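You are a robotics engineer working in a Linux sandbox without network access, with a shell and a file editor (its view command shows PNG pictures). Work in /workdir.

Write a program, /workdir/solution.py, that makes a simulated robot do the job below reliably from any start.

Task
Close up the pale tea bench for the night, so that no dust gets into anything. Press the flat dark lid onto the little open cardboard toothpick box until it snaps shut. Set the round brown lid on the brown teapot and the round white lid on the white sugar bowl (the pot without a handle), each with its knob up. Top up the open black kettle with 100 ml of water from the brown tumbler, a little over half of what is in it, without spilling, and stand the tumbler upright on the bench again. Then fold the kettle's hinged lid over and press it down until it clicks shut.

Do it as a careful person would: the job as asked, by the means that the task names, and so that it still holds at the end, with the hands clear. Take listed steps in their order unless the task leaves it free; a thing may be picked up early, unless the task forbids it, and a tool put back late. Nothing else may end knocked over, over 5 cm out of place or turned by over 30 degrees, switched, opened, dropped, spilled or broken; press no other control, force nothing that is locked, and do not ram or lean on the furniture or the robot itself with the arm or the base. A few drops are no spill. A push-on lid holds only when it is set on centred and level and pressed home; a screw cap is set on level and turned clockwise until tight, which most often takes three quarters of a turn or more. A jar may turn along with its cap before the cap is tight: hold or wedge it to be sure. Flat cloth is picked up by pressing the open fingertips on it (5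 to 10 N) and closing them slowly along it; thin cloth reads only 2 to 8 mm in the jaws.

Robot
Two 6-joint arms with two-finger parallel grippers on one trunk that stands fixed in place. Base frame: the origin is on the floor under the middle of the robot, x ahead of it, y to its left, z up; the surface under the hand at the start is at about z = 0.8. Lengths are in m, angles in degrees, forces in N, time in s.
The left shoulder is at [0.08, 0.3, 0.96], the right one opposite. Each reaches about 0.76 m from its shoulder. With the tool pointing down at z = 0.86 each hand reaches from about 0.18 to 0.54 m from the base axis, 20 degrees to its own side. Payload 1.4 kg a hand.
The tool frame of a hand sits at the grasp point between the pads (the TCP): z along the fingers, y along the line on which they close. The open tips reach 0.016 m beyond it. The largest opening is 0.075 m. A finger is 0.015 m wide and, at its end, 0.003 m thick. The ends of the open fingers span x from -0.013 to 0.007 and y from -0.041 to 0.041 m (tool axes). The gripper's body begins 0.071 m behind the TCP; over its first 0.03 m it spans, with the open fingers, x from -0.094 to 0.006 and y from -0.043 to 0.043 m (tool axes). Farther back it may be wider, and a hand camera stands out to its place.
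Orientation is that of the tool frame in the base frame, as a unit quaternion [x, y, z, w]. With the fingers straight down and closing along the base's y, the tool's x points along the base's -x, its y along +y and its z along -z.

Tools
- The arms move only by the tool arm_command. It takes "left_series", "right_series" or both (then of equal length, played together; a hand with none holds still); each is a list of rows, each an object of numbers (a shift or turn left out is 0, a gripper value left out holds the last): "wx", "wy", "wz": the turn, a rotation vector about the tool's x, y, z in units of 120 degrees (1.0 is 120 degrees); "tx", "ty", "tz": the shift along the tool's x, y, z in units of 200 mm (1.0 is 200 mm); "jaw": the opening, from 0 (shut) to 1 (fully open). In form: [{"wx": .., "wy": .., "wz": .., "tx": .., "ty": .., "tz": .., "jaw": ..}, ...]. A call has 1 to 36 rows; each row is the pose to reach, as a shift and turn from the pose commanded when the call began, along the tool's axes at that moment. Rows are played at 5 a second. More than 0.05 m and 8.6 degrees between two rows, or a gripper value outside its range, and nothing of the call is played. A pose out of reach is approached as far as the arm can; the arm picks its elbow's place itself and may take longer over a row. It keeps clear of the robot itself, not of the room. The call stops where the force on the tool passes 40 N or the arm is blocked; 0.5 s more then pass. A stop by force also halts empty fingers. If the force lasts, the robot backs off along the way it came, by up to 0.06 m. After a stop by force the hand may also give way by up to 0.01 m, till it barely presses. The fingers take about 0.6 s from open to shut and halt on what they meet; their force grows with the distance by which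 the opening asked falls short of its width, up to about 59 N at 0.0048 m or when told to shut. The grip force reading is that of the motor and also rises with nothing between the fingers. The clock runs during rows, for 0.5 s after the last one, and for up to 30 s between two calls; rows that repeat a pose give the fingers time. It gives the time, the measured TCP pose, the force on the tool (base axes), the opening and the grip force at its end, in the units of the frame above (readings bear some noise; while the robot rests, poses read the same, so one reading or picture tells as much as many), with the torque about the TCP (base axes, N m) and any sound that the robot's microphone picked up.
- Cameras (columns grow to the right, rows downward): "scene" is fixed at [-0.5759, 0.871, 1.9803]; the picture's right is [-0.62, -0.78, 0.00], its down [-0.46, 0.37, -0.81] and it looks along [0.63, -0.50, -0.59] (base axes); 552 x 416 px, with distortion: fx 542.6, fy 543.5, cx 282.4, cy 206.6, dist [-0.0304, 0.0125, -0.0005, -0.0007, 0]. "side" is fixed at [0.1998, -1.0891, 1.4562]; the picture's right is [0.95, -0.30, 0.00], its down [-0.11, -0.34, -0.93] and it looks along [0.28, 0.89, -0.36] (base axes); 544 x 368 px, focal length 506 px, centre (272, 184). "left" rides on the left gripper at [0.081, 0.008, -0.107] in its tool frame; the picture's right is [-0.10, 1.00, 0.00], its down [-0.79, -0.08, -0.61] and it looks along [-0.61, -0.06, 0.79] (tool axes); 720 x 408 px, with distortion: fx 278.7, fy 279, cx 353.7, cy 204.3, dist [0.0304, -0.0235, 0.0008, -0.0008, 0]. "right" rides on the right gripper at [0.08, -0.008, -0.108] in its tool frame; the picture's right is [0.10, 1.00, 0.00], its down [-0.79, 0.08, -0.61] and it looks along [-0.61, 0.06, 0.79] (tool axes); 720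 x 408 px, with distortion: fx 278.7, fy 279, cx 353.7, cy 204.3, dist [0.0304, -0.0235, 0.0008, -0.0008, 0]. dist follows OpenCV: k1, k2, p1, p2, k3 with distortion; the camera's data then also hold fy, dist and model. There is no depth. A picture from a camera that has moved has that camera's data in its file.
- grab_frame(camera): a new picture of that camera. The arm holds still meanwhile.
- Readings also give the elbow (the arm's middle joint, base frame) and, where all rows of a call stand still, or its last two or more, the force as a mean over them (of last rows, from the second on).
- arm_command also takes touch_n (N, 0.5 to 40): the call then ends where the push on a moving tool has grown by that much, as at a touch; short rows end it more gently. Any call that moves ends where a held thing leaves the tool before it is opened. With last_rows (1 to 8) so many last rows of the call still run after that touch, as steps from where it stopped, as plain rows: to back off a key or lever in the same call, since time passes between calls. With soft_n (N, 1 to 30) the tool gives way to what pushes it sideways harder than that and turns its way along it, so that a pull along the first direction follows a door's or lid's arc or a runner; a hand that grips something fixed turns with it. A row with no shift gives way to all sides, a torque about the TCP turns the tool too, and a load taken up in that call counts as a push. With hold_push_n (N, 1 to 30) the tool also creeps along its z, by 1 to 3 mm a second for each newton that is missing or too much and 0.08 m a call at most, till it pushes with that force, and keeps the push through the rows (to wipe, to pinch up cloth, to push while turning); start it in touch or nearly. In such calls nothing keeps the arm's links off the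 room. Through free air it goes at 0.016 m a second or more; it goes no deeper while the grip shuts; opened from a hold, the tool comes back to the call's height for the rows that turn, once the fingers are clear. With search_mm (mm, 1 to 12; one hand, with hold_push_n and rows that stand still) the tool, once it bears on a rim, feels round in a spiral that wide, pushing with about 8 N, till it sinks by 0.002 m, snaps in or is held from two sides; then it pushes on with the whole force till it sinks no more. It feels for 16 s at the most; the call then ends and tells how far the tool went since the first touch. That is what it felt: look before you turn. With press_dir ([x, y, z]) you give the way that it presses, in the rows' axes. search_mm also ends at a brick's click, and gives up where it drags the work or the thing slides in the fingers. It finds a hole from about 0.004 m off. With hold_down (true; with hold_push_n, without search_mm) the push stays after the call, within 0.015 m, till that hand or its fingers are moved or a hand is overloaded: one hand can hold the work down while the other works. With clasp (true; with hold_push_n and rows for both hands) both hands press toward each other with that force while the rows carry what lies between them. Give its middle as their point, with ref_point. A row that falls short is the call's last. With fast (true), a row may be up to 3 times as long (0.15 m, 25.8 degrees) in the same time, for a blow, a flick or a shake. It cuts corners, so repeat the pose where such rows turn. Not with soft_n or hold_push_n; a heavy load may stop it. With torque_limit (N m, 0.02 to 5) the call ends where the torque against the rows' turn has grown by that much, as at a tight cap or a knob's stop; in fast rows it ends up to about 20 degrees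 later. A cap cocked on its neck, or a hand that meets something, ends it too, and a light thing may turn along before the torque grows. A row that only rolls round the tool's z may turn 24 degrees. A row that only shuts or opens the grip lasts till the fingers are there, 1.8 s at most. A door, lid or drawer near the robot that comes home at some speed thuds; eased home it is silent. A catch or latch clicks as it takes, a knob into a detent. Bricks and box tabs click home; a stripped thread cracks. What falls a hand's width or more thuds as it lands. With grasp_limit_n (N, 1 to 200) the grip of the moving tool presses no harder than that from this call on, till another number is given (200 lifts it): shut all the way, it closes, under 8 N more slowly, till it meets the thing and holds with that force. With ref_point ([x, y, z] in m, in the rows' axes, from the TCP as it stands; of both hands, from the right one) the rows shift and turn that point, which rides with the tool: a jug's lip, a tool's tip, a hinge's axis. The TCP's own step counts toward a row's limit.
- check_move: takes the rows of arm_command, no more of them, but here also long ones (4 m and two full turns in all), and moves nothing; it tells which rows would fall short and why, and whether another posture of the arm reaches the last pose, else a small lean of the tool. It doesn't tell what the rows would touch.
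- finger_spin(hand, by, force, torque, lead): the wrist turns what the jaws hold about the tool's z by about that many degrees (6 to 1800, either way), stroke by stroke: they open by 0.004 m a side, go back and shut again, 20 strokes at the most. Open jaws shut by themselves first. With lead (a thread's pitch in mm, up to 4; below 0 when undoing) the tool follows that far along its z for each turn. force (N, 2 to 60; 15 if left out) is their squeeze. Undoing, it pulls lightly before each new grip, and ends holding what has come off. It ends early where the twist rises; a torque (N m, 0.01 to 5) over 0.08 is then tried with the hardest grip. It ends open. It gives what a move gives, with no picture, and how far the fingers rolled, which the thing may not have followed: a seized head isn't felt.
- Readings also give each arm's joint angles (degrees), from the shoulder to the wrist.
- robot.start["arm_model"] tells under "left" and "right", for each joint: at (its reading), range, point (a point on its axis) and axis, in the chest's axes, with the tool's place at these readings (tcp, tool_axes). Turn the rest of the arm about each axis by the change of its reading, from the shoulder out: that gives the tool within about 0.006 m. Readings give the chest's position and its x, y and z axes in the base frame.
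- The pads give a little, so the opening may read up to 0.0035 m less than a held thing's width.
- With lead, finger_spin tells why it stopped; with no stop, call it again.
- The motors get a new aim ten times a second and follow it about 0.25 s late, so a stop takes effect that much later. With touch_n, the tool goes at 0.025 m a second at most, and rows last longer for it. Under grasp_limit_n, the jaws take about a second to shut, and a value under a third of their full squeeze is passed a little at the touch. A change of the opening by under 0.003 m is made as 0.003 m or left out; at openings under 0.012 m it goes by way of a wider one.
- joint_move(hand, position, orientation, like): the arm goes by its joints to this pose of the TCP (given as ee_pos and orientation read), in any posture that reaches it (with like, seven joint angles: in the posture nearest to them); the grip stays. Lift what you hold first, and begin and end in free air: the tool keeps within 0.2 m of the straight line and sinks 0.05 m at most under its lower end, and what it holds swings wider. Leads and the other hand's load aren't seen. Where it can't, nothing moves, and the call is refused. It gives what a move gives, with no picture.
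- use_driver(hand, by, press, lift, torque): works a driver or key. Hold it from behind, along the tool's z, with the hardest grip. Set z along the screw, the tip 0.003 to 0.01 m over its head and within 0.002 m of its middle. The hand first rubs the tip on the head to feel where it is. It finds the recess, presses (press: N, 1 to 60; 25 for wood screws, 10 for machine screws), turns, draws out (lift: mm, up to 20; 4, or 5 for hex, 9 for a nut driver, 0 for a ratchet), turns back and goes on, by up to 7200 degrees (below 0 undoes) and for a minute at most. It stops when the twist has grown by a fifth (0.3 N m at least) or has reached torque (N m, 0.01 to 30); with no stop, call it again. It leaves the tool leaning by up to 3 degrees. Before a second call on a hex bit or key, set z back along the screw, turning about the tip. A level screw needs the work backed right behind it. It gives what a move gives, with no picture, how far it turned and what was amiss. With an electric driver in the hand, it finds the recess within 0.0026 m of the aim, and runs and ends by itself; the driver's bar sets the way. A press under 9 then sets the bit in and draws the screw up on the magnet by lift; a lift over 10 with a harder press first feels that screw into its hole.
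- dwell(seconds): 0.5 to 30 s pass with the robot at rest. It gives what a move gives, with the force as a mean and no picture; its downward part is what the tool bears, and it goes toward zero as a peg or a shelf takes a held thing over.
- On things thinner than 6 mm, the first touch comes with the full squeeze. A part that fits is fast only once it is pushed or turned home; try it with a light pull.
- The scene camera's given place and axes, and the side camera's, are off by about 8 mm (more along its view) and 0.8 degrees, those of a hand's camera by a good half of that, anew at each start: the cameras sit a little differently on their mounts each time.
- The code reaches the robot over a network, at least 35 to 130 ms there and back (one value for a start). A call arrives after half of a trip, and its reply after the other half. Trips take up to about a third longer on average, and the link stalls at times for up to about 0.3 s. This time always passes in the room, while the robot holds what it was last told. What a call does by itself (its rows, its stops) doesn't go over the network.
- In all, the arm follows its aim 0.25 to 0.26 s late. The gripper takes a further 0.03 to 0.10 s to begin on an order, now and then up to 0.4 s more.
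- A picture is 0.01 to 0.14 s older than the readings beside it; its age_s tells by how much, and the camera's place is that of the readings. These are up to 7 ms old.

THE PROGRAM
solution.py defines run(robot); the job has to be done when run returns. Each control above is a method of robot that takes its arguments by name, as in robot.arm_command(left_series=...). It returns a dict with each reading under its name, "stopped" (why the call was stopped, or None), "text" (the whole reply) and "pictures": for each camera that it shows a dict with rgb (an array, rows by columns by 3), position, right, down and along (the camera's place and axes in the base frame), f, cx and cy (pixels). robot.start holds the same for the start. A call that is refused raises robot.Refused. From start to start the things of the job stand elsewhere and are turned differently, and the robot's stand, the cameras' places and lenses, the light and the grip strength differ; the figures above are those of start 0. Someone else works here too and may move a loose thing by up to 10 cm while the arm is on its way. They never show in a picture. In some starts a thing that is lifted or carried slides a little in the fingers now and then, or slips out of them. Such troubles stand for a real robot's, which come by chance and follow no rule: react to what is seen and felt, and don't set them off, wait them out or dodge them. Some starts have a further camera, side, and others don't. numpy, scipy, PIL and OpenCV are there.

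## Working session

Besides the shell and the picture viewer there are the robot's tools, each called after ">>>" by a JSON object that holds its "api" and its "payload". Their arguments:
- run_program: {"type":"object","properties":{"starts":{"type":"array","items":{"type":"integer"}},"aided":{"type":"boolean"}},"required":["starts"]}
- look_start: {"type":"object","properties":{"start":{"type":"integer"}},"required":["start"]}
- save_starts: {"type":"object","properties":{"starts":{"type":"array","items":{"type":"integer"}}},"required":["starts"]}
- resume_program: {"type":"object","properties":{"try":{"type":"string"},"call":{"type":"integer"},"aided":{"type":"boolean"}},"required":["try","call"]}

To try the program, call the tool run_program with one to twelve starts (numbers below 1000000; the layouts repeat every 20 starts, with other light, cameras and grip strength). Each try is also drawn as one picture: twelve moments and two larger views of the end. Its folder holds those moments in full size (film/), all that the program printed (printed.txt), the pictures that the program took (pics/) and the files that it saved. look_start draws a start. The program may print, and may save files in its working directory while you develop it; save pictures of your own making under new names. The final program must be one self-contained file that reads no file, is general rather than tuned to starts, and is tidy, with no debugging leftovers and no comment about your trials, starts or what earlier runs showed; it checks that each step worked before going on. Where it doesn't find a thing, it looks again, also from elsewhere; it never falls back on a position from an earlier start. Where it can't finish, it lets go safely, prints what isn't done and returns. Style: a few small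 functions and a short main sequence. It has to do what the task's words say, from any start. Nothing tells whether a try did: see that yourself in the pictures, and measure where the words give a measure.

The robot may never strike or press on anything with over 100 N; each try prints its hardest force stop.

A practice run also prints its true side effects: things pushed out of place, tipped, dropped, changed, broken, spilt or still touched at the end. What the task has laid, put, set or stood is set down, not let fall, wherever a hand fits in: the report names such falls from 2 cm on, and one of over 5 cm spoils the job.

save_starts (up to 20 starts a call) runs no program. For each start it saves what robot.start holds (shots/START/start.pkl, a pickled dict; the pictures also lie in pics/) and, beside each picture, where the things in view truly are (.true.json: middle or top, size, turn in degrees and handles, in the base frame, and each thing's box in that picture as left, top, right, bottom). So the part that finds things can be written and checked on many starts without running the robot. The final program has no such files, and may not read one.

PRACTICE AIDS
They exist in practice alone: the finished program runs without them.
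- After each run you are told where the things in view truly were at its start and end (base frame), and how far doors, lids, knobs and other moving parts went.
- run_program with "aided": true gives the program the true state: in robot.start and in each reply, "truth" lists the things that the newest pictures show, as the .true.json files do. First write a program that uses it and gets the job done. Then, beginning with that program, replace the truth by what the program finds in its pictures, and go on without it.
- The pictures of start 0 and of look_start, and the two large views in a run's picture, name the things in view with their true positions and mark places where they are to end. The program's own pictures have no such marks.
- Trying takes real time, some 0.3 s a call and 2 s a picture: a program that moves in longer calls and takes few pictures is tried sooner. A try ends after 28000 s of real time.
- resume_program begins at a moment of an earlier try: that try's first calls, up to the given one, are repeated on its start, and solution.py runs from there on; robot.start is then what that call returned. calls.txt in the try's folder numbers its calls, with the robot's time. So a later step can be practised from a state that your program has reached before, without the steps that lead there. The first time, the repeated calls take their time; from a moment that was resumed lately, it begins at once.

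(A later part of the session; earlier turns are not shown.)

```bash
cd /workdir/src; cat d_arm.py; cat x17.py; cat tap.py; cat mkx.py
```

```text
# ---------------------------------------------------------------- the arms

DETOURS = [(0.04, 0), (0.08, 0.03), (0.04, 0.08), (0.12, 0), (0.12, 0.08), (0.08, 0.15), (0.16, 0.15), (0.1, 0.25)]  # up, back


class Arm:
    """One arm. Its poses are true ones: the readings, put right by what the scene has learnt."""

    def __init__(self, robot, scene, side):
        self.robot, self.scene, self.side = robot, scene, side
        self.slot = np.arange(15) + 15 * len(scene.arms)
        scene.arms.append(self)
        model, chest = robot.start["arm_model"][side], robot.start["chest position"]
        self.zero, self.limits = np.radians(model["at"])[JOINTS], np.radians(model["range"])[JOINTS]
        self.pivots, self.axes = np.array(model["point"])[JOINTS] + chest, np.array(model["axis"])[JOINTS]
        self.axes /= norm(self.axes, axis=1)[:, None]
        self.tool = frame(np.add(model["tcp"], chest), Rotation.from_matrix(np.array(model["tool_axes"]).T).as_matrix())
        self.zero_slopes = self.chain(self.zero)[1] * np.c_[[1, 1, 1, 0, 0, 0]]
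        self.q, self.thing, self.held, self.bench_colour = self.zero, None, None, None
        self.shut, self.lash, self.sense = False, 0.0, np.zeros(6)
        self.read(robot.start)
        self.command = self.reading
        self.clarity, self.mount = camera_mount(View(robot.start["pictures"][side]), self.reading, self.width)

    def chain(self, q):
        """The tool's pose as read at these joint angles, its Jacobian and the joints' places."""
        link, pivots, axes = np.eye(4), [], []
        for pivot, axis, angle in zip(self.pivots, self.axes, q - self.zero):
            pivots.append(link[:3, :3] @ pivot + link[:3, 3])
            axes.append(link[:3, :3] @ axis)
            swing = spin(axis * angle)
            link = link @ frame(pivot - swing @ pivot, swing)
        pose = link @ self.tool
        return pose, np.c_[np.cross(axes, pose[:3, 3] - pivots), axes].T, np.array(pivots)

    def drift(self, q):
        """How the tool's error follows from joint offsets, a fixed shift and the play at this posture."""
        return np.c_[self.chain(q)[1] - self.zero_slopes, np.eye(6)[:, :3], np.eye(6)]

    def true(self, q):
        return nudge(self.chain(q + self.lash * np.eye(6)[0])[0], self.drift(q) @ self.scene.state[self.slot])

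    @property
    def pose(self):
        return self.true(self.q)

    @property
    def slack(self):
        """How far the command lies above the tool."""
        return self.command[2, 3] - self.reading[2, 3]

    @property
    def load(self):
        return [place(self.held, part) for part in self.thing.parts] if self.thing else []

    def solve(self, goal, q=None, model=None):
        """Joint angles that bring the tool to the goal, or None."""
        q, weights = self.q if q is None else q, np.array([1, 1, 1, 0.3, 0.3, 0.3])
        for _ in range(30):
            miss = gap((model or self.true)(q), goal) * weights
            if norm(miss) < 3e-5:
                return q
            slopes = self.chain(q)[1] * weights[:, None]
            step = np.linalg.solve(slopes.T @ slopes + 1e-4 * np.eye(6), slopes.T @ miss)
            q = np.clip(q + step / max(1, np.abs(step).max() / 0.5), *(self.limits + [0.03, -0.03]).T)
        return None

    def posture(self, goal):
        return self.solve(goal, self.solve(self.around(self.heading(goal[:3, 3]), 0.35, BENCH + 0.1, 20), self.zero))

    def heading(self, point):
        return np.degrees(np.arctan2(*(point[:2] - self.pivots[0, :2])[::-1]))

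    def read(self, reply):
        value = lambda name: np.array(reply[f"{self.side}_{name}"], float)
        self.reading = frame(value("ee_pos"), Rotation.from_quat(value("orientation")).as_matrix())
        self.width, self.force = float(value("grip_width")), value("ft_force")
        q = np.radians(value("joint angles"))[JOINTS]
        finer = self.solve(self.reading, q, lambda q: self.chain(q)[0])
        kept = np.exp(-norm(q - self.q) / 0.8)
        self.scene.state[self.slot[9:]] *= kept
        self.scene.fade(self.slot[9:], kept, np.diag(PLAY))
        q = q if finer is None else finer
        self.q, self.lash = q, np.clip(self.lash + self.q[0] - q[0], -LASH, LASH)
        return reply

    def send(self, moves, jaw=None, **options):
        """Sends rows, given as poses relative to the last command."""
        rows = []
        for move in moves:
            step = gap(np.eye(4), move) / np.repeat([0.2, np.radians(120)], 3)
            rows.append(dict(zip(("tx", "ty", "tz", "wx", "wy", "wz"), map(float, step))))
            if jaw is not None:
                rows[-1]["jaw"] = float(np.clip(jaw / JAW, 0, 1))
        try:
            reply = self.read(self.robot.arm_command(**{self.side + "_series": rows}, **options))
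        except self.robot.Refused as refusal:
            raise Trouble(f"a move was refused: {refusal}")
        self.command = self.command @ moves[-1]
        self.scene.heard += "".join(line for line in reply["text"].splitlines() if line.startswith("heard"))
        if reply["stopped"]:
            self.command, self.sense = self.reading, np.zeros(6)
            raise Trouble(f"the {self.side} arm was stopped: {reply['stopped']}")

    def play(self, path):
        """Goes through joint postures, counted from where the tool is read to be. A joint that turns
        back is driven on by as much as its friction holds it."""
        for first in range(0, len(path), 36):
            postures, before, moves = np.array([self.q, *path[first:first + 36]]), self.sense, []
            for q, step in zip(postures[1:], np.diff(postures, axis=0)):
                self.sense = np.clip(self.sense + step / (0.3 * FRICTION), -1, 1)
                moves.append(inv(self.reading) @ self.chain(q + FRICTION * (self.sense - before))[0])
            self.send(moves)

    def bear(self, force):
        """Tenses the joints so that the tool, if it can't move, exerts this much more force."""
        step = GIVE * (force @ self.chain(self.q)[1][:3])
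        self.play([self.q + step * share for share in (0.3, 0.7, 1)])

    def relax(self):
        """Takes the command back to where the tool is, so that it presses on nothing."""
        step, self.sense = gap(np.eye(4), inv(self.command) @ self.reading), np.zeros(6)
        self.send([nudge(np.eye(4), step * share) for share in (0.25, 0.5, 0.75, 1)])

    def timed(self, postures, pace):
        """Rows along a chain of postures that start and end gently; pace 1 is 0.15 m a second at most."""
        fine = np.vstack([np.linspace(a, b, 8, endpoint=False) for a, b in zip(postures, postures[1:])] + [postures[-1]])
        poses = [self.chain(q)[0] for q in fine]
        steps = [gap(a, b) for a, b in zip(poses, poses[1:])]
        way = np.cumsum([0] + [max(norm(s[:3]) / 0.03, norm(s[3:]) / 0.11, 1e-6) for s in steps])
        share = np.linspace(0, 1, int(1.5 * way[-1] / pace) + 2)[1:]
        return np.array([np.interp(share ** 2 * (3 - 2 * share) * way[-1], way, joint) for joint in fine.T]).T

    def follow(self, poses, pace=1.0, rest=0):
        postures = [self.q]
        for pose in poses:
            postures.append(self.solve(pose, postures[-1]))
            if postures[-1] is None:
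                raise Trouble(f"a pose is out of the {self.side} arm's reach")
        self.play([*self.timed(postures, pace), *postures[-1:] * rest])

    def line(self, goal, pace=1.0, rest=0):
        start = self.pose
        step = gap(start, goal)
        shares = np.linspace(0, 1, int(norm(step * [1, 1, 1, 0.2, 0.2, 0.2]) / 0.015) + 2)[1:]
        self.follow([nudge(start, step * share) for share in shares], pace, rest)

    def settle(self, goal, mm, height_mm=None, degrees=0.8, tries=10):
        """Works the soft joints onto the goal; tells whether they got there."""
        for left in range(tries, -1, -1):
            miss = gap(self.pose, goal)
            if norm(miss[:2]) < mm / 1000 and abs(miss[2]) < (height_mm or mm) / 1000 and norm(miss[3:]) < np.radians(degrees):
                return True
            if left:
                self.line(goal, rest=2)
        return False

    def set_jaws(self, width, **options):
        self.shut = width == 0
        self.send([np.eye(4)] * 4, width, **options)

    def balls(self, q, width):
        """Centres and radii of balls that fill the arm and its load, and which of them may come down to the bench."""
        pose, pivots = self.true(q), self.chain(q)[2]
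        hand = np.vstack([hand_balls(width)] + [np.c_[part, np.zeros(len(part))][::len(part) // 60 + 1] for part in self.load])
        links = np.vstack([np.linspace(pivots[2], pivots[3], 5), (pivots[1] + pivots[2]) / 2])
        radii = np.r_[hand[:, 3], [0.045] * len(links)]
        return np.r_[place(pose, hand[:, :3]), links], radii, radii < 0.02

    def clearance(self, postures, but=(), width=None, landing=False):
        """The least room that the arm and its load leave to the bench, the things and the other arm."""
        centres, radii, low = map(np.concatenate, zip(*[self.balls(q, width or self.width) for q in postures]))
        other = next(arm for arm in self.scene.arms if arm is not self)
        other_centres, other_radii, _ = other.balls(other.q, other.width)
        rooms = [thing.distance(centres) for thing in self.scene.standing(but)]
        rooms.append((norm(centres[:, None] - other_centres, axis=2) - other_radii).min(1))
        rooms.append(centres[:, 2] - BENCH + landing * low)
        return (np.min(rooms, 0) - radii).min()

    def go(self, goal, pace=1.0):
        """Goes to the goal by the shortest way that keeps clear of all that is known."""
        end = self.posture(goal)
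        if end is None:
            raise Trouble(f"a pose is out of the {self.side} arm's reach")
        ways = [[self.q, end]]
        for swing, (up, back) in product((0, 0.35), DETOURS):
            stops = []
            for q in (self.q, (self.q + end) / 2, end):
                pose = self.true(q)
                heading = turn(Z, self.heading(pose[:3, 3]))
                stops.append(self.solve(nudge(pose, place(heading, [(-back, 0, up), (0, -swing, 0)]).ravel()), q))
            ways += [[self.q, *via, end] for via in (stops[1:2], stops[::2]) if all(q is not None for q in via)]
        wanted = min(0.035, self.clearance([self.q, end]) - 0.002)
        rooms = []
        for way in ways:
            rooms.append(self.clearance(self.timed(way, 1.0)))
            if rooms[-1] >= wanted:
                break
        if max(rooms) < min(wanted, 0.008):
            raise Trouble(f"the {self.side} arm finds no clear way")
        self.play(self.timed(ways[int(np.argmax(rooms))], pace))

    def snapshot(self, steady=True):
        """A view from the hand's camera. A steady one is taken again if the arm was still creeping."""
        for _ in range(3):
            before, picture = self.reading, self.robot.grab_frame(camera=self.side)["pictures"][self.side]
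            if steady:
                self.read(self.robot.dwell(seconds=0.5))
            if norm(gap(before, self.reading)[:3]) < 0.0007:
                break
        return View(picture)

    def calibrate(self):
        """Finds where the camera sits, against ever new backgrounds until the fingertips show clearly."""
        self.line(shift(-0.02, 0, 0.04) @ self.pose)
        for heading in (0, 15, -15, 30, -30):
            self.line(self.around(heading, 0.2, BENCH + 0.22, 15))
            fresh = camera_mount(self.snapshot(), self.reading, self.width)
            self.clarity, self.mount = max(fresh, (self.clarity, self.mount), key=lambda entry: entry[0])
            if self.clarity > 0.74:
                break
        self.line(self.home)

    def picture(self, steady=True):
        """A view that is blind to the hand and its load."""
        view = self.snapshot(steady)
        view.pose = self.mount
        view.free = view.clear = view.free * (1 - view.paint(fingers(self.width) + palm(self.width), 4))
        view.unladen = view.free
        view.free = view.clear = view.free * (1 - view.paint(self.load, 5))
        view.pose = self.pose @ self.mount
        if self.bench_colour is None:
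            self.bench_colour = view.bench_colour()
        view.set_cues(self.bench_colour)
        return view

    def around(self, heading, radius, height, lean):
        """A pose at this heading and distance from the arm's foot."""
        return shift(*self.pivots[0, :2], height) @ turn(Z, heading) @ shift(radius) @ pointing(0, lean)

    @property
    def home(self):
        return self.around(0, 0.2, BENCH + 0.22, 15)

    def park(self):
        if norm(gap(self.pose, self.home)[:3]) > 0.03:
            self.go(self.home)
def rel():
    l,b=TRUTH['toothpick box lid'],TRUTH['empty toothpick box']; return spin(-Z*np.radians(b['yaw']))@(np.array(l['centre'])-b['centre'])*1000-[0,0,7]
def experiment(robot,sc,arm):
    global HOOK
    box=sc.things['box']; arm.picture(); old=list(HOOK)
    T={'old':old,
       'deep':old[:5]+[(5.5,(-3.5,2),(7,9)),(6,(-5.5,-2.5),(2,6)),(6.5,(-7.5,-5),(0,0))],
       'split':old[:5]+[(5,(-3.5,2),(7,9)),(5.5,(-4.5,1),(4.5,7.5)),(5.5,(-5.5,-2.5),(2,6)),(6,(-7.5,-5),(0,0))]}
    line=arm.line
    for v in ORDER:
        HOOK=T[v]; seat=bring_over(arm,box,.013); zs=[]; b=np.array(TRUTH['empty toothpick box']['centre'])
        def spy(*a,**k): line(*a,**k); zs.append(rel()[2]-((hooking(np.array([1,1]),*HOOK[len(zs)])@shift(z=.004))[2,3]*1000-4))
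        arm.line=spy; h=hook_on(arm,box,seat); arm.line=line
        print(v,'h %.1f'%(h*1000),rel(),'dz',np.array(zs[3:]).round(),'moved',(TRUTH['empty toothpick box']['centre']-b)*1000)
        arm.line(rise(arm.pose,.02),.3)
        if TRUTH['empty toothpick box']['centre'][2]>.815: return print('hanging')


# ---- DEV
import pickle, time, functools
LOG=[]; TRUTH={}; NOTE=[]
np.set_printoptions(precision=1,suppress=True,linewidth=160)
class Tap:
    def __init__(s,robot):
        s.r=robot; s.start=robot.start; s.Refused=robot.Refused; s.n=0; s.t=0; LOG.append(('start',{},robot.start))
    def __getattr__(s,name):
        f=getattr(s.r,name)
        def call(**kw):
            r=f(**kw); s.n+=1; s.t=r.get('time_s',s.t); q=dict(r)
            for t in r.get('truth',[]) or []: TRUTH[t['name']]=t
            if q.get('pictures'): q['pictures']={c:{**p,'rgb':cv2.imencode('.png',p['rgb'])[1]} for c,p in q['pictures'].items()}
            LOG.append((name,kw,q)); return r
        return call
def mm(a,b): return gap(a,b)*np.r_[[1000]*3,[57.3]*3]
def note(*a): NOTE.append('%d t%.0f p%d '%(ROBOT.n,ROBOT.t,sum(e[0]=='grab_frame' for e in LOG))+' '.join(str(x) for x in a))
def spy(name,show):
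    f=globals()[name]
    def g(*a,**k):
        h=getattr(a[0],'held',None)
        try: r=f(*a,**k)
        except Trouble as e: note(name,'TROUBLE',e); raise
        note(name,*show(a,r,h)); return r
    globals()[name]=g
spy('confirm',lambda a,r,h:(a[1].name,r,a[1].pose[:2,3]*1000))
spy('close_on',lambda a,r,h:(a[0].side,a[1].name,'w%.1f'%(a[0].width*1000),'lean%.0f'%(180-tilt(a[0].pose)),mm(a[1].pose@a[2],a[0].pose)))
spy('check_hold',lambda a,r,h:(r,mm(h,a[0].held),))
spy('check_rim',lambda a,r,h:(mm(h,a[0].held)[:3],))
spy('inspect',lambda a,r,h:())
spy('lower',lambda a,r,h:('%.1f'%(r*1000),mm(a[1],a[0].pose@a[0].held),a[0].force))
spy('hook_on',lambda a,r,h:('%.1f'%(r*1000),a[0].force))
spy('press',lambda a,r,h:(r,a[0].scene.heard))
spy('let_go',lambda a,r,h:())
spy('survey',lambda a,r,h:())
spy('measure_water',lambda a,r,h:('%.1f'%r,))
spy('pour',lambda a,r,h:(a[2],'%.1f'%a[3]))
_pic=Arm.picture
def _picture(arm,**k):
    v=_pic(arm,**k); sc=arm.scene
    LOG.append(('mark',{},dict(side=arm.side,state=sc.state.copy(),cov=sc.cov.astype('f4'),q=[a.q for a in sc.arms],w=[a.width for a in sc.arms],lash=[a.lash for a in sc.arms],mount=arm.mount,thing=arm.thing and arm.thing.name,held=arm.held,lid=sc.lid_angle,
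        flags={n:(t.stands,t.sure,t.loose,len(t.parts)) for n,t in sc.things.items()})))
    return v
Arm.picture=_picture
_run=run
def run(robot):
    global ROBOT
    ROBOT=Tap(robot)
    try: _run(ROBOT)
    finally: pickle.dump(LOG,open('log.pkl','wb')); open('notes.txt','w').write('\n'.join(NOTE)+'\n')
"mkx.py run start pic xfile [python assignments]: solution that restores the mark of that picture, then runs xfile's _run(scene)"
from dv import *
import base64,zlib,subprocess
run,s,p,x=sys.argv[1:5]; L=load(run,s); st={k:v for k,v in L[0][2].items() if k not in('pictures','truth')}
marks=[];n=0;mounts={}
for name,kw,q in L[1:]:
    n+=name=='grab_frame'
    if name=='mark':
        mounts[q['side']]=q['mount']
        if n==int(p): mark=q
from mv import marks as _marks
colours={}
for k,sc,a,T in _marks(run,s):
    if a.bench_colour is None: a.picture(); colours[a.side]=a.bench_colour
    if len(colours)==2: break
def plain(o):
    if isinstance(o,np.ndarray): return o.tolist()
    if isinstance(o,np.generic): return o.item()
    if isinstance(o,dict): return {k:plain(v) for k,v in o.items()}
    if isinstance(o,(list,tuple)): return [plain(v) for v in o]
    return o
open('_restore.py','w').write(f'''
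SAVED={plain((st,mark,mounts,colours))!r}
def restore(robot):
    global camera_mount
    st,q,mounts,colours=SAVED; now=robot.start; robot.start={{**st,'pictures':{{'left':0,'right':0}}}}; V=View
    camera_mount=lambda *a:(1,np.eye(4)); globals()['View']=lambda p:None
    sc=Scene(); arms={{x:Arm(robot,sc,x) for x in('left','right')}}; globals()['View']=V
    for a,qq,l in zip(sc.arms,q['q'],q['lash']): a.q=np.array(qq); a.lash=l; a.bench_colour=np.array(colours[a.side]); a.mount=np.array(mounts[a.side]); a.read(robot.dwell(seconds=.5) if 'left_ee_pos' not in now else now); a.command=a.reading
    sc.state=np.array(q['state']); sc.cov=np.array(q['cov'])
    a=arms[q['side']]; a.thing=q['thing'] and sc.things[q['thing']]; a.held=q['held'] and np.array(q['held']); a.shut=bool(a.thing)
    if q['lid']!=sc.lid_angle: sc.swing_lid(q['lid'])
    for k,(s_,su,lo,n) in q['flags'].items():
        t=sc.things[k]; t.stands,t.sure,t.loose=s_,su,lo
        if n>len(t.parts):
            l,h={{'box':('box lid',.013),'teapot':('teapot lid',.087),'sugar bowl':('sugar lid',.058)}}[k]; cover(t,sc.things[l],h)
    return sc,a
def _run(robot): experiment(robot,*restore(robot))
'''+open(x).read()+'\n'+'\n'.join(sys.argv[5:])+'\n')
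subprocess.run(['./mk.sh','tap.py','_restore.py'])
```

```bash
cd /workdir/src; cat e_pour.py; cat c_scene.py
```

```text
# ---------------------------------------------------------------- pouring

DOSE = 100
LIP = np.array([0, -0.033, 0.13])
TUMBLER_GRIP = shift(z=0.094) @ pointing(0, 70) @ shift(z=-0.007)


def bore(z):
    return 26 + 5.3 * z / 130


def content(level, angle=0.0):
    """The ml in the tumbler, tipped by angle, when the water crosses its axis at level (mm)."""
    z = np.arange(6.05, 130, 0.1)
    cut = np.clip((level - z) / (bore(z) * np.tan(np.radians(angle)) + 0.05), -1, 1)
    return (bore(z) ** 2 * (np.arccos(-cut) + cut * np.sqrt(1 - cut ** 2))).sum() / 1e4


def angle_keeping(ml):
    """The tilt at which the tumbler holds this much, level with its lip."""
    angles = np.arange(89.0, 20, -1)
    return np.interp(ml, [content(130 - bore(130) * np.tan(np.radians(angle)), angle) for angle in angles], angles)


def pouring(kettle, heading, angle, inset=0.0):
    """The tumbler's pose with its lip over the kettle, and to one side of the lower finger."""
    lip = kettle.pose @ shift(-0.003, -0.018, np.interp(angle, [48, 78], [0.286, 0.248])) @ turn(Z, heading)
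    return lip @ shift(y=np.interp(angle, [42, 48], [0.03, 0]) - inset) @ turn(X, angle) @ frame(-LIP) @ turn(Z, -17)


def mouth_views(arm, tumbler):
    """Poses from which the hand's camera looks down into the tumbler, the steepest first."""
    mouth = place(tumbler.pose, Z * 0.13)
    facing, views = turn(Z, arm.heading(mouth)), []
    for yaw, lean, roll in grid([-30, -15, 0, 15, 30], np.arange(0, 61, 10), [0, -60, 60, -80, 80, -100, 100]):
        turned = facing @ pointing(yaw, lean) @ turn(Z, roll)
        for eye in grid([0, -0.015, -0.03, -0.045], [0, -0.015, 0.015, -0.03, 0.03], [0.11, 0.14]):
            x, y, depth = -place(facing, eye) @ (turned @ arm.mount)[:3, :3]
            if abs(x) < 0.85 * depth and -0.42 * depth < y < (0.1 if abs(x) > 0.7 * depth else -0.3) * depth:
                pose = shift(*mouth + place(facing, eye) - place(turned, arm.mount[:3, 3])) @ turned
                views.append((max(0.2, norm(eye[:2]) / eye[2]) + eye[2] + 0.2 * max(0, -y / depth - 0.2), pose))
    return (pose for _, pose in sorted(views, key=lambda view: view[0]) if strain(arm, [pose]) < 3.5)


def water_level(view, pose):
    """The height in mm of the water's edge, from its size beside that of the tumbler's mouth; or None."""
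    mouth = [lathe((33.3, 130))]
    points, normals = view.outline([place(pose, mouth[0])])
    steps = grid(*[np.linspace(-0.012, 0.012, 25)] * 2, [-0.006, 0, 0.006])
    best = steps[view.contrast(view.project(points + steps[:, None]), normals, "red", 2).argmax()]
    rim = Fit(view, mouth, "red", 0.3, shift(*best) @ pose, spread(5, 0.01), swell=0.01)
    view.free = view.free * view.paint([place(rim.pose, lathe((30.5, 130)))], 0)
    levels = np.arange(10.0, 120)
    rings = [view.outline([place(rim.pose, lathe((bore(level), level)))]) for level in levels]
    level = levels[np.argmax([view.contrast(view.project(points), normals, "water", 2) for points, normals in rings])]
    for _ in range(4):
        edge = Fit(view, [lathe((bore(level), level))], "water", 0.5, rim.pose, np.diag([1e-6, 1e-6, 1e-4, 1e-9, 1e-9, 1e-9]),
                   reaches=(4, 3), swell=0.01)
        level += edge.step[2] * 800
    return level if rim.good(0.7, 0.4) and edge.good(0.6, 0.4) else None


def measure_water(arm, tumbler):
    """The ml in the standing tumbler, by the middle one of three views."""
    def level_from(pose):
        arm.go(pose)
        return water_level(arm.picture(), tumbler.pose)

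    arm.set_jaws(JAW)
    levels = list(islice(filter(None, map(level_from, islice(mouth_views(arm, tumbler), 0, 15, 3))), 3))
    if not levels:
        tumbler.sure = False
        raise Trouble("can't see the water in the tumbler")
    return content(np.median(levels))


def plan_pour(scene, tumbler, kettle):
    plans = []
    for arm in scene.arms:
        grips = [turn(Z, arm.heading(tumbler.pose[:3, 3]) + aside) for aside in (0, -15, 15, -30, 30)]
        tools = [frame(tumbler.pose[:3, 3]) @ facing @ TUMBLER_GRIP for facing in grips]
        cost, tool = cheapest((strain(arm, [tool, tool @ shift(z=-0.09), rise(tool, 0.22)], [tumbler]), tool) for tool in tools)
        for heading in range(35, 71, 5):
            poses = [pouring(kettle, heading, angle, inset) @ TUMBLER_GRIP for angle, inset in ((42, 0), (55, 0), (70, 0.01), (80, 0.019))]
            plans.append((cost + strain(arm, poses, [tumbler]) + abs(heading - 50) / 20, (arm, tool, heading)))
    return best_plan(plans)


def check_rim(arm):
    """Sees from its rim how far the held tumbler has slid down in the fingers; with too little hold left, nothing is poured."""
    check_grip(arm)
    view, slides = arm.picture(steady=False), np.arange(-0.006, 0.036, 0.001)
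    view.pose, view.free = arm.mount, view.unladen
    rims = view.project(place(arm.held, lathe((33.3, 130))[15:25] - Z * slides[:, None, None]))
    scores = sum(view.contrast(rims, np.array([0, 1]), "pink", width) for width in (2, 5))
    if scores.max() > max(4, scores[np.abs(slides) < 0.0025].max() + 3):
        arm.held = arm.held @ shift(z=-slides[scores.argmax()])
    if inv(arm.held)[2, 3] > TUMBLER_GRIP[2, 3] + 0.012:
        raise Trouble("the tumbler has slid in the fingers")


def pour(arm, kettle, heading, angle):
    """Tips the held tumbler over the kettle up to the angle, and brings it back upright. A thin flow creeps back along
    the wall before it drips: so the pour begins briskly, and the lip goes farther in as the flow dies down."""
    tipped = lambda angle, inset=0.0: pouring(kettle, heading, angle, inset) @ inv(arm.held)
    high = rise(arm.pose, 0.19)
    arm.line(high, 0.6)
    check_rim(arm)
    arm.line(tipped(42), 0.5)
    try:
        arm.settle(tipped(42), 4, degrees=1, tries=3)
        arm.line(tipped(48), 0.3)
        for short in (6, 3.5, 2, 1, 0.4, 0, 0, 0):
            if short > 1:
                check_rim(arm)
            arm.line(tipped(angle - short, 0.019 - 0.002 * short), 1 if short > 5 else 0.3)
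    finally:
        if arm.width > 0.006:
            arm.follow([tipped(55, 0.012), tipped(48), tipped(42)], 0.5)
            arm.line(high, 0.5)


def top_up(scene, tumbler, kettle):
    """Pours until the level has fallen by the dose. Some water lags behind the tilt; each pour tells how much."""
    lag, aim = 10, None
    for _ in range(4):
        left = measure_water(plan_pour(scene, tumbler, kettle)[0], tumbler)
        scene.full = scene.full or left
        if scene.full - left > DOSE - 9:
            return print(f"Poured {scene.full - left:.0f} ml into the kettle.")
        if "click" in scene.heard:
            raise Trouble("the kettle's lid has fallen to")
        lag = lag if aim is None else (lag + left - aim) / 2
        aim = scene.full - DOSE - lag
        arm, tool, heading = plan_pour(scene, tumbler, kettle)
        scene.state[tumbler.slot[2]] = np.arctan2(tool[1, 2], tool[0, 2])
        grasp(arm, tumbler, TUMBLER_GRIP, 0.065, 50, (0.09, 0.055))
        lift(arm, tumbler, 3.7 + left / 100)
        scene.look(arm, kettle)
        if not kettle.sure:
            raise Trouble("the kettle isn't where it was")
        pour(arm, kettle, heading, angle_keeping(aim))
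        put_back(arm)
    raise Trouble("too little water comes out")


# ---------------------------------------------------------------- the kettle's lid

def plan_fold(scene, kettle):
    plans = []
    for arm in scene.arms:
        for yaw, lean in grid([60, 75, 90, 105], [70, 80, 88, 95]):
            grip = shift(-0.0746, 0, 0.022) @ pointing(yaw, lean) @ shift(-0.001, 0, -0.007)
            tools = [kettle.pose @ hinge(angle) @ grip for angle in np.linspace(scene.lid_angle, 0, 4)]
            cost = strain(arm, tools + [tools[0] @ shift(z=-0.07)], [kettle], 0.045)
            plans.append((cost + abs(yaw - 90) / 30 + (lean / 60) ** 2, (arm, grip)))
    return best_plan(plans)


def shut_kettle(scene, kettle):
    """Folds the lid over by its knob and presses it down. If the knob isn't there, the lid may have fallen to."""
    arm, grip = plan_fold(scene, kettle)
    start = kettle.pose @ hinge(scene.lid_angle) @ grip @ shift(z=-0.07)
    arm.set_jaws(0.048)
    arm.go(start)
    arm.settle(start, 3, tries=3)
    scene.track(arm.picture(), arm, kettle.detail)
    try:
        close_on(arm, kettle, hinge(scene.lid_angle) @ grip, 0.021, 20)
    except Trouble:
        scene.swing_lid(OPEN - scene.lid_angle)
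        raise
    arm.follow([kettle.pose @ hinge(angle) @ grip for angle in np.linspace(scene.lid_angle, 0, 12)], 0.35)
    scene.swing_lid(0)
    clicked = press(arm, "click", 24)
    let_go(arm, 0.07)
    if not clicked:
        raise Trouble("the kettle's lid isn't shut")


# ---------------------------------------------------------------- the job

STEPS = [("shut the toothpick box", shut_box, "box lid", "box"),
         ("set the lid on the teapot", set_lid, "teapot lid", "teapot"),
         ("set the lid on the sugar bowl", set_lid, "sugar lid", "sugar bowl"),
         ("top up the kettle", top_up, "tumbler", "kettle"),
         ("shut the kettle", shut_kettle, "kettle")]


def withdraw(arm):
    """Empties the hand and takes it out of the way; what has fallen out of it is to be looked for again."""
    if arm.thing:
        arm.set_jaws(0)
        if arm.width < 0.006:
            arm.thing.sure, arm.thing.loose, arm.thing = False, True, None
            arm.set_jaws(0.04)
        else:
            with suppress(Trouble):
                arm.line(rise(arm.pose, 0.03), 0.5)
            put_back(arm)
    elif arm.shut:
        let_go(arm)
    arm.park()


def clear_hands(scene):
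    for arm in scene.arms:
        withdraw(arm)


def persist(scene, step, *names):
    """Tries a step until it has worked; tells whether it has."""
    things = [scene.things[name] for name in names]
    for _ in range(4):
        try:
            clear_hands(scene)
            survey(scene, things)
            step(scene, *things)
            return True
        except Trouble as trouble:
            print("Trouble:", trouble)
            for thing in things:
                thing.sure = thing.sure and not thing.stands
    return False


def run(robot):
    scene = Scene()
    for arm in [Arm(robot, scene, side) for side in ("left", "right")]:
        with suppress(Trouble):
            arm.calibrate()
    with suppress(Trouble):
        survey(scene, scene.things.values(), least=3)
    undone = [title for title, *step in STEPS if not persist(scene, *step)]
    persist(scene, clear_hands)
    print("Not done: " + "; ".join(undone) if undone else "The tea bench is closed up.")


# ---------------------------------------------------------------- what is known of the bench

class Thing:
    def __init__(self, scene, name, slot, shapes=SHAPES):
        self.scene, self.name, self.slot = scene, name, slot
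        self.cue, self.rough, self.period, parts = shapes[name]
        self.detail = Thing(scene, name, slot, DETAILS) if shapes is SHAPES and name in DETAILS else None
        self.reshape(parts)
        self.stands = self.sure = False
        self.loose = True
        self.wanted = 0.86 if self.rough < 1 else 0.7  # the share of its outline that must show to find it,
        self.kept = 0.55 if name == "sugar lid" else 0.62  # and to keep it in sight
        self.faintest = 0.46 if self.period == 180 else 0  # the box and its lid are darker than any shade

    @property
    def pose(self):
        x, y, yaw = self.scene.state[self.slot]
        return frame((x, y, BENCH), spin(Z * yaw))

    def put(self, pose):
        """Notes that the thing has been left at about this place."""
        self.scene.state[self.slot[:2]] = pose[:2, 3]
        self.scene.cov[self.slot[:2], self.slot[:2]] += 0.004 ** 2

    def reshape(self, parts):
        self.parts = parts
        self.walls = [np.unique(ConvexHull(part, qhull_options="QJ").equations.round(5), axis=0) for part in parts + CLUTTER.get(self.name, [])]

    def distance(self, points):
        points = place(inv(self.pose), points)
        return np.min([(points @ walls[:, :3].T + walls[:, 3]).max(1) for walls in self.walls], 0)

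    def solids(self):
        pose = self.pose
        return [place(pose, part) for part in self.parts]

    def fit(self, view, guess, prior, **options):
        return Fit(view, self.parts, self.cue, self.rough, guess, prior, **options)

    def placings(self, view, parts, spots, yaws, width, count):
        """The most promising (x, y, yaw) among these spots and turns."""
        spots = spots[view.read(view.free, view.project(spots + Z * parts[0][:, 2].mean())) > 0]
        cells = np.unique(np.round((spots - spots[:1]) / 0.08), axis=0, return_inverse=True)[1].ravel()
        ranked = []
        for cell in set(cells):
            group = spots[cells == cell]
            middle, tries = group.mean(0), []
            pixels = max(2, width * view.f / view.local(middle)[2])
            for yaw in yaws:
                points, normals = view.outline([place(frame(middle, spin(Z * yaw)), part) for part in parts], count)
                if len(points):
                    scores = view.contrast(view.project(points + (group - middle)[:, None]), normals, self.cue, pixels)
                    tries.append((scores.max(), *group[scores.argmax(), :2], yaw))
            ranked += sorted(tries)[-1:]
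        return [np.array(entry[1:]) for entry in sorted(ranked, reverse=True)[:5] if entry[0] > 0.1 * count]

    def guesses(self, view):
        """Likely (x, y, yaw) on the bench: first by the body, then by handle and spout."""
        pitch = np.ptp(self.parts[0][:, 1]) / 7
        spots = grid(np.arange(0.2, 0.8, pitch), np.arange(-0.5, 0.5, pitch), [BENCH])
        if self.period < 360:
            return self.placings(view, self.parts, spots, np.radians(np.arange(0, self.period or 1, 15)), pitch * 0.8, 24)
        rough = self.placings(view, self.parts[:2], spots, [0], pitch * 0.8, 24)
        steps = np.linspace(-pitch, pitch, 11)
        yaws = np.radians(np.arange(0, 360, 7.5))
        return [guess for x, y, _ in rough[:2]
                for guess in self.placings(view, self.parts, grid(x + steps, y + steps, [BENCH]), yaws, 0.004, 60)[:1]]


class Scene:
    """A Kalman filter over the errors of both arms' readings and the places of the things."""

    def __init__(self):
        self.state = np.zeros(30 + 3 * len(SHAPES))
        self.cov = np.diag(np.r_[np.tile(np.r_[np.radians([1, 1.5, 1.5, 3, 3, 3]) ** 2, [0.003 ** 2] * 3, np.diag(PLAY)], 2),
                                 np.ones(3 * len(SHAPES))])
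        self.things = {name: Thing(self, name, np.arange(3) + 30 + 3 * i) for i, name in enumerate(SHAPES)}
        self.arms, self.heard, self.lid_angle, self.full = [], "", OPEN, None

    def swing_lid(self, angle):
        kettle, self.lid_angle = self.things["kettle"], angle
        kettle.reshape(kettle.parts[:-1] + [place(hinge(angle), FLAP)])
        kettle.detail.reshape([place(hinge(angle), KNOB)])

    def standing(self, but=()):
        return [thing for thing in self.things.values() if thing.stands and thing not in but]

    def fade(self, slot, kept, variance):
        """Forgets part of what is known of these states."""
        self.cov[slot] *= kept
        self.cov[:, slot] *= kept
        self.cov[slot, slot] += (1 - kept ** 2) * variance

    def link(self, arm, thing, position):
        """How the pose of a thing, as the arm's camera sees it, depends on the state."""
        lever = np.eye(6)
        lever[:3, 3:] = np.cross(np.eye(3), position - arm.pose[:3, 3]).T
        matrix = np.zeros((6, len(self.state)))
        matrix[:, thing.slot] = np.eye(6)[:, [0, 1, 5]]
        matrix[:, arm.slot] = -lever @ arm.drift(arm.q)
        return matrix

    def learn(self, link, fit):
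        prior = link @ self.cov @ link.T + SEAT
        gain = self.cov @ link.T @ inv(prior)
        self.state += gain @ fit.step
        self.cov -= gain @ (prior - fit.cov) @ gain.T

    def aim(self, view, arm, pose, *things):
        """Blinds the view from this pose of the hand to all but these things."""
        view.pose, names = pose @ arm.mount, [thing.name for thing in things]
        hidden = [part for other in self.standing() if other.sure and other.name not in names for part in other.solids()]
        hidden += [place(other.pose, part) for other in self.arms if other is not arm
                   for part in fingers(other.width) + palm(other.width)]
        view.free = view.clear * (1 - view.paint(hidden, 3))

    def track(self, view, arm, thing):
        """Looks for a thing where it should be; doubts that place if it shows clearly and is empty."""
        self.aim(view, arm, arm.pose, thing)
        link = self.link(arm, thing, thing.pose[:3, 3])
        prior = link @ self.cov @ link.T + SEAT
        steps = np.linspace(-1, 1, 17) * max(0.012, 2.5 * np.sqrt(prior[0, 0] + prior[1, 1]))
        here = self.state[thing.slot]
        guesses = thing.placings(view, thing.parts, grid(here[0] + steps, here[1] + steps, [BENCH]), here[2:], 0.003, 40)
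        fit = max((thing.fit(view, thing.pose, prior, start=np.r_[guess[:2] - here[:2], 0, 0, 0, 0]) for guess in [here] + guesses[:1]),
                  key=lambda fit: fit.quality - 0.04 * fit.strain)
        if fit.good(thing.kept, 0.4):
            self.learn(link, fit)
            thing.sure = True
            return True
        thing.sure &= not (fit.shown > 0.7 and (fit.quality < thing.kept - 0.14 or fit.strain > 4))
        return False

    def taken(self, spot, thing):
        """Tells whether the kettle or the clutter around it leaves no room for the thing at this spot."""
        kettle = self.things["kettle"]
        return kettle.stands and thing is not kettle and kettle.distance([(*spot[:2], BENCH + 0.005)])[0] < 0

    def search(self, view, arm, thing):
        """Looks for a thing all over the bench. The box and its lid look alike: a place goes to the one that fits it better."""
        twins = [other for other in self.things.values() if other is not thing and other.loose and other.period == thing.period == 180]
        self.aim(view, arm, arm.pose, thing, *twins)
        loose = np.array([0.03, 0.03, 0.3 if thing.period else 1e-3]) ** 2
        tries = []
        for guess in filter(lambda guess: not self.taken(guess, thing), thing.guesses(view)):
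            pose = frame((*guess[:2], BENCH), spin(Z * guess[2]))
            link = self.link(arm, thing, pose[:3, 3])
            prior = link[:, arm.slot] @ self.cov[np.ix_(arm.slot, arm.slot)] @ link[:, arm.slot].T + SEAT
            prior[[0, 1, 5], [0, 1, 5]] += loose
            fits = (shape.fit(view, pose, prior, reaches=(10, 8, 6, 5, 4, 3, 3, 3)) for shape in [thing] + twins)
            fit = next(fits)
            plain = fit.good(thing.wanted, 0.55 if thing.period == 360 else 0.7) and fit.contrast > thing.faintest
            if plain and all(fit.quality > rival.quality + 0.04 for rival in fits):
                tries.append((fit.quality, guess, link, fit))
        if tries:
            _, self.state[thing.slot], link, fit = max(tries, key=lambda entry: entry[0])
            self.fade(thing.slot, 0, loose)
            self.learn(link, fit)
            thing.sure = thing.stands = True
            for twin in twins:
                if norm(gap(twin.pose, thing.pose)[:3]) < 0.03:
                    twin.sure = twin.stands = False
        return bool(tries)

    def look(self, arm, target=None):
        """Takes a picture, and learns from all that it shows. Tells whether the target was seen."""
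        view, seen = arm.picture(), False
        for thing in self.standing([target]):
            self.track(view, arm, thing)
        if target:
            self.cov[target.slot, target.slot] += np.array([0.002, 0.002, 0.03 * bool(target.period)]) ** 2
            seen = any([self.track(view, arm, shape) for shape in (target, target.detail) if shape])
            target.sure |= seen
        for thing in self.things.values():
            if thing.stands and self.taken(thing.pose[:3, 3], thing):
                thing.sure = thing.stands = False
            if thing.loose and (not thing.sure or thing is target and not seen):
                seen |= self.search(view, arm, thing) and thing is target
        return seen
```

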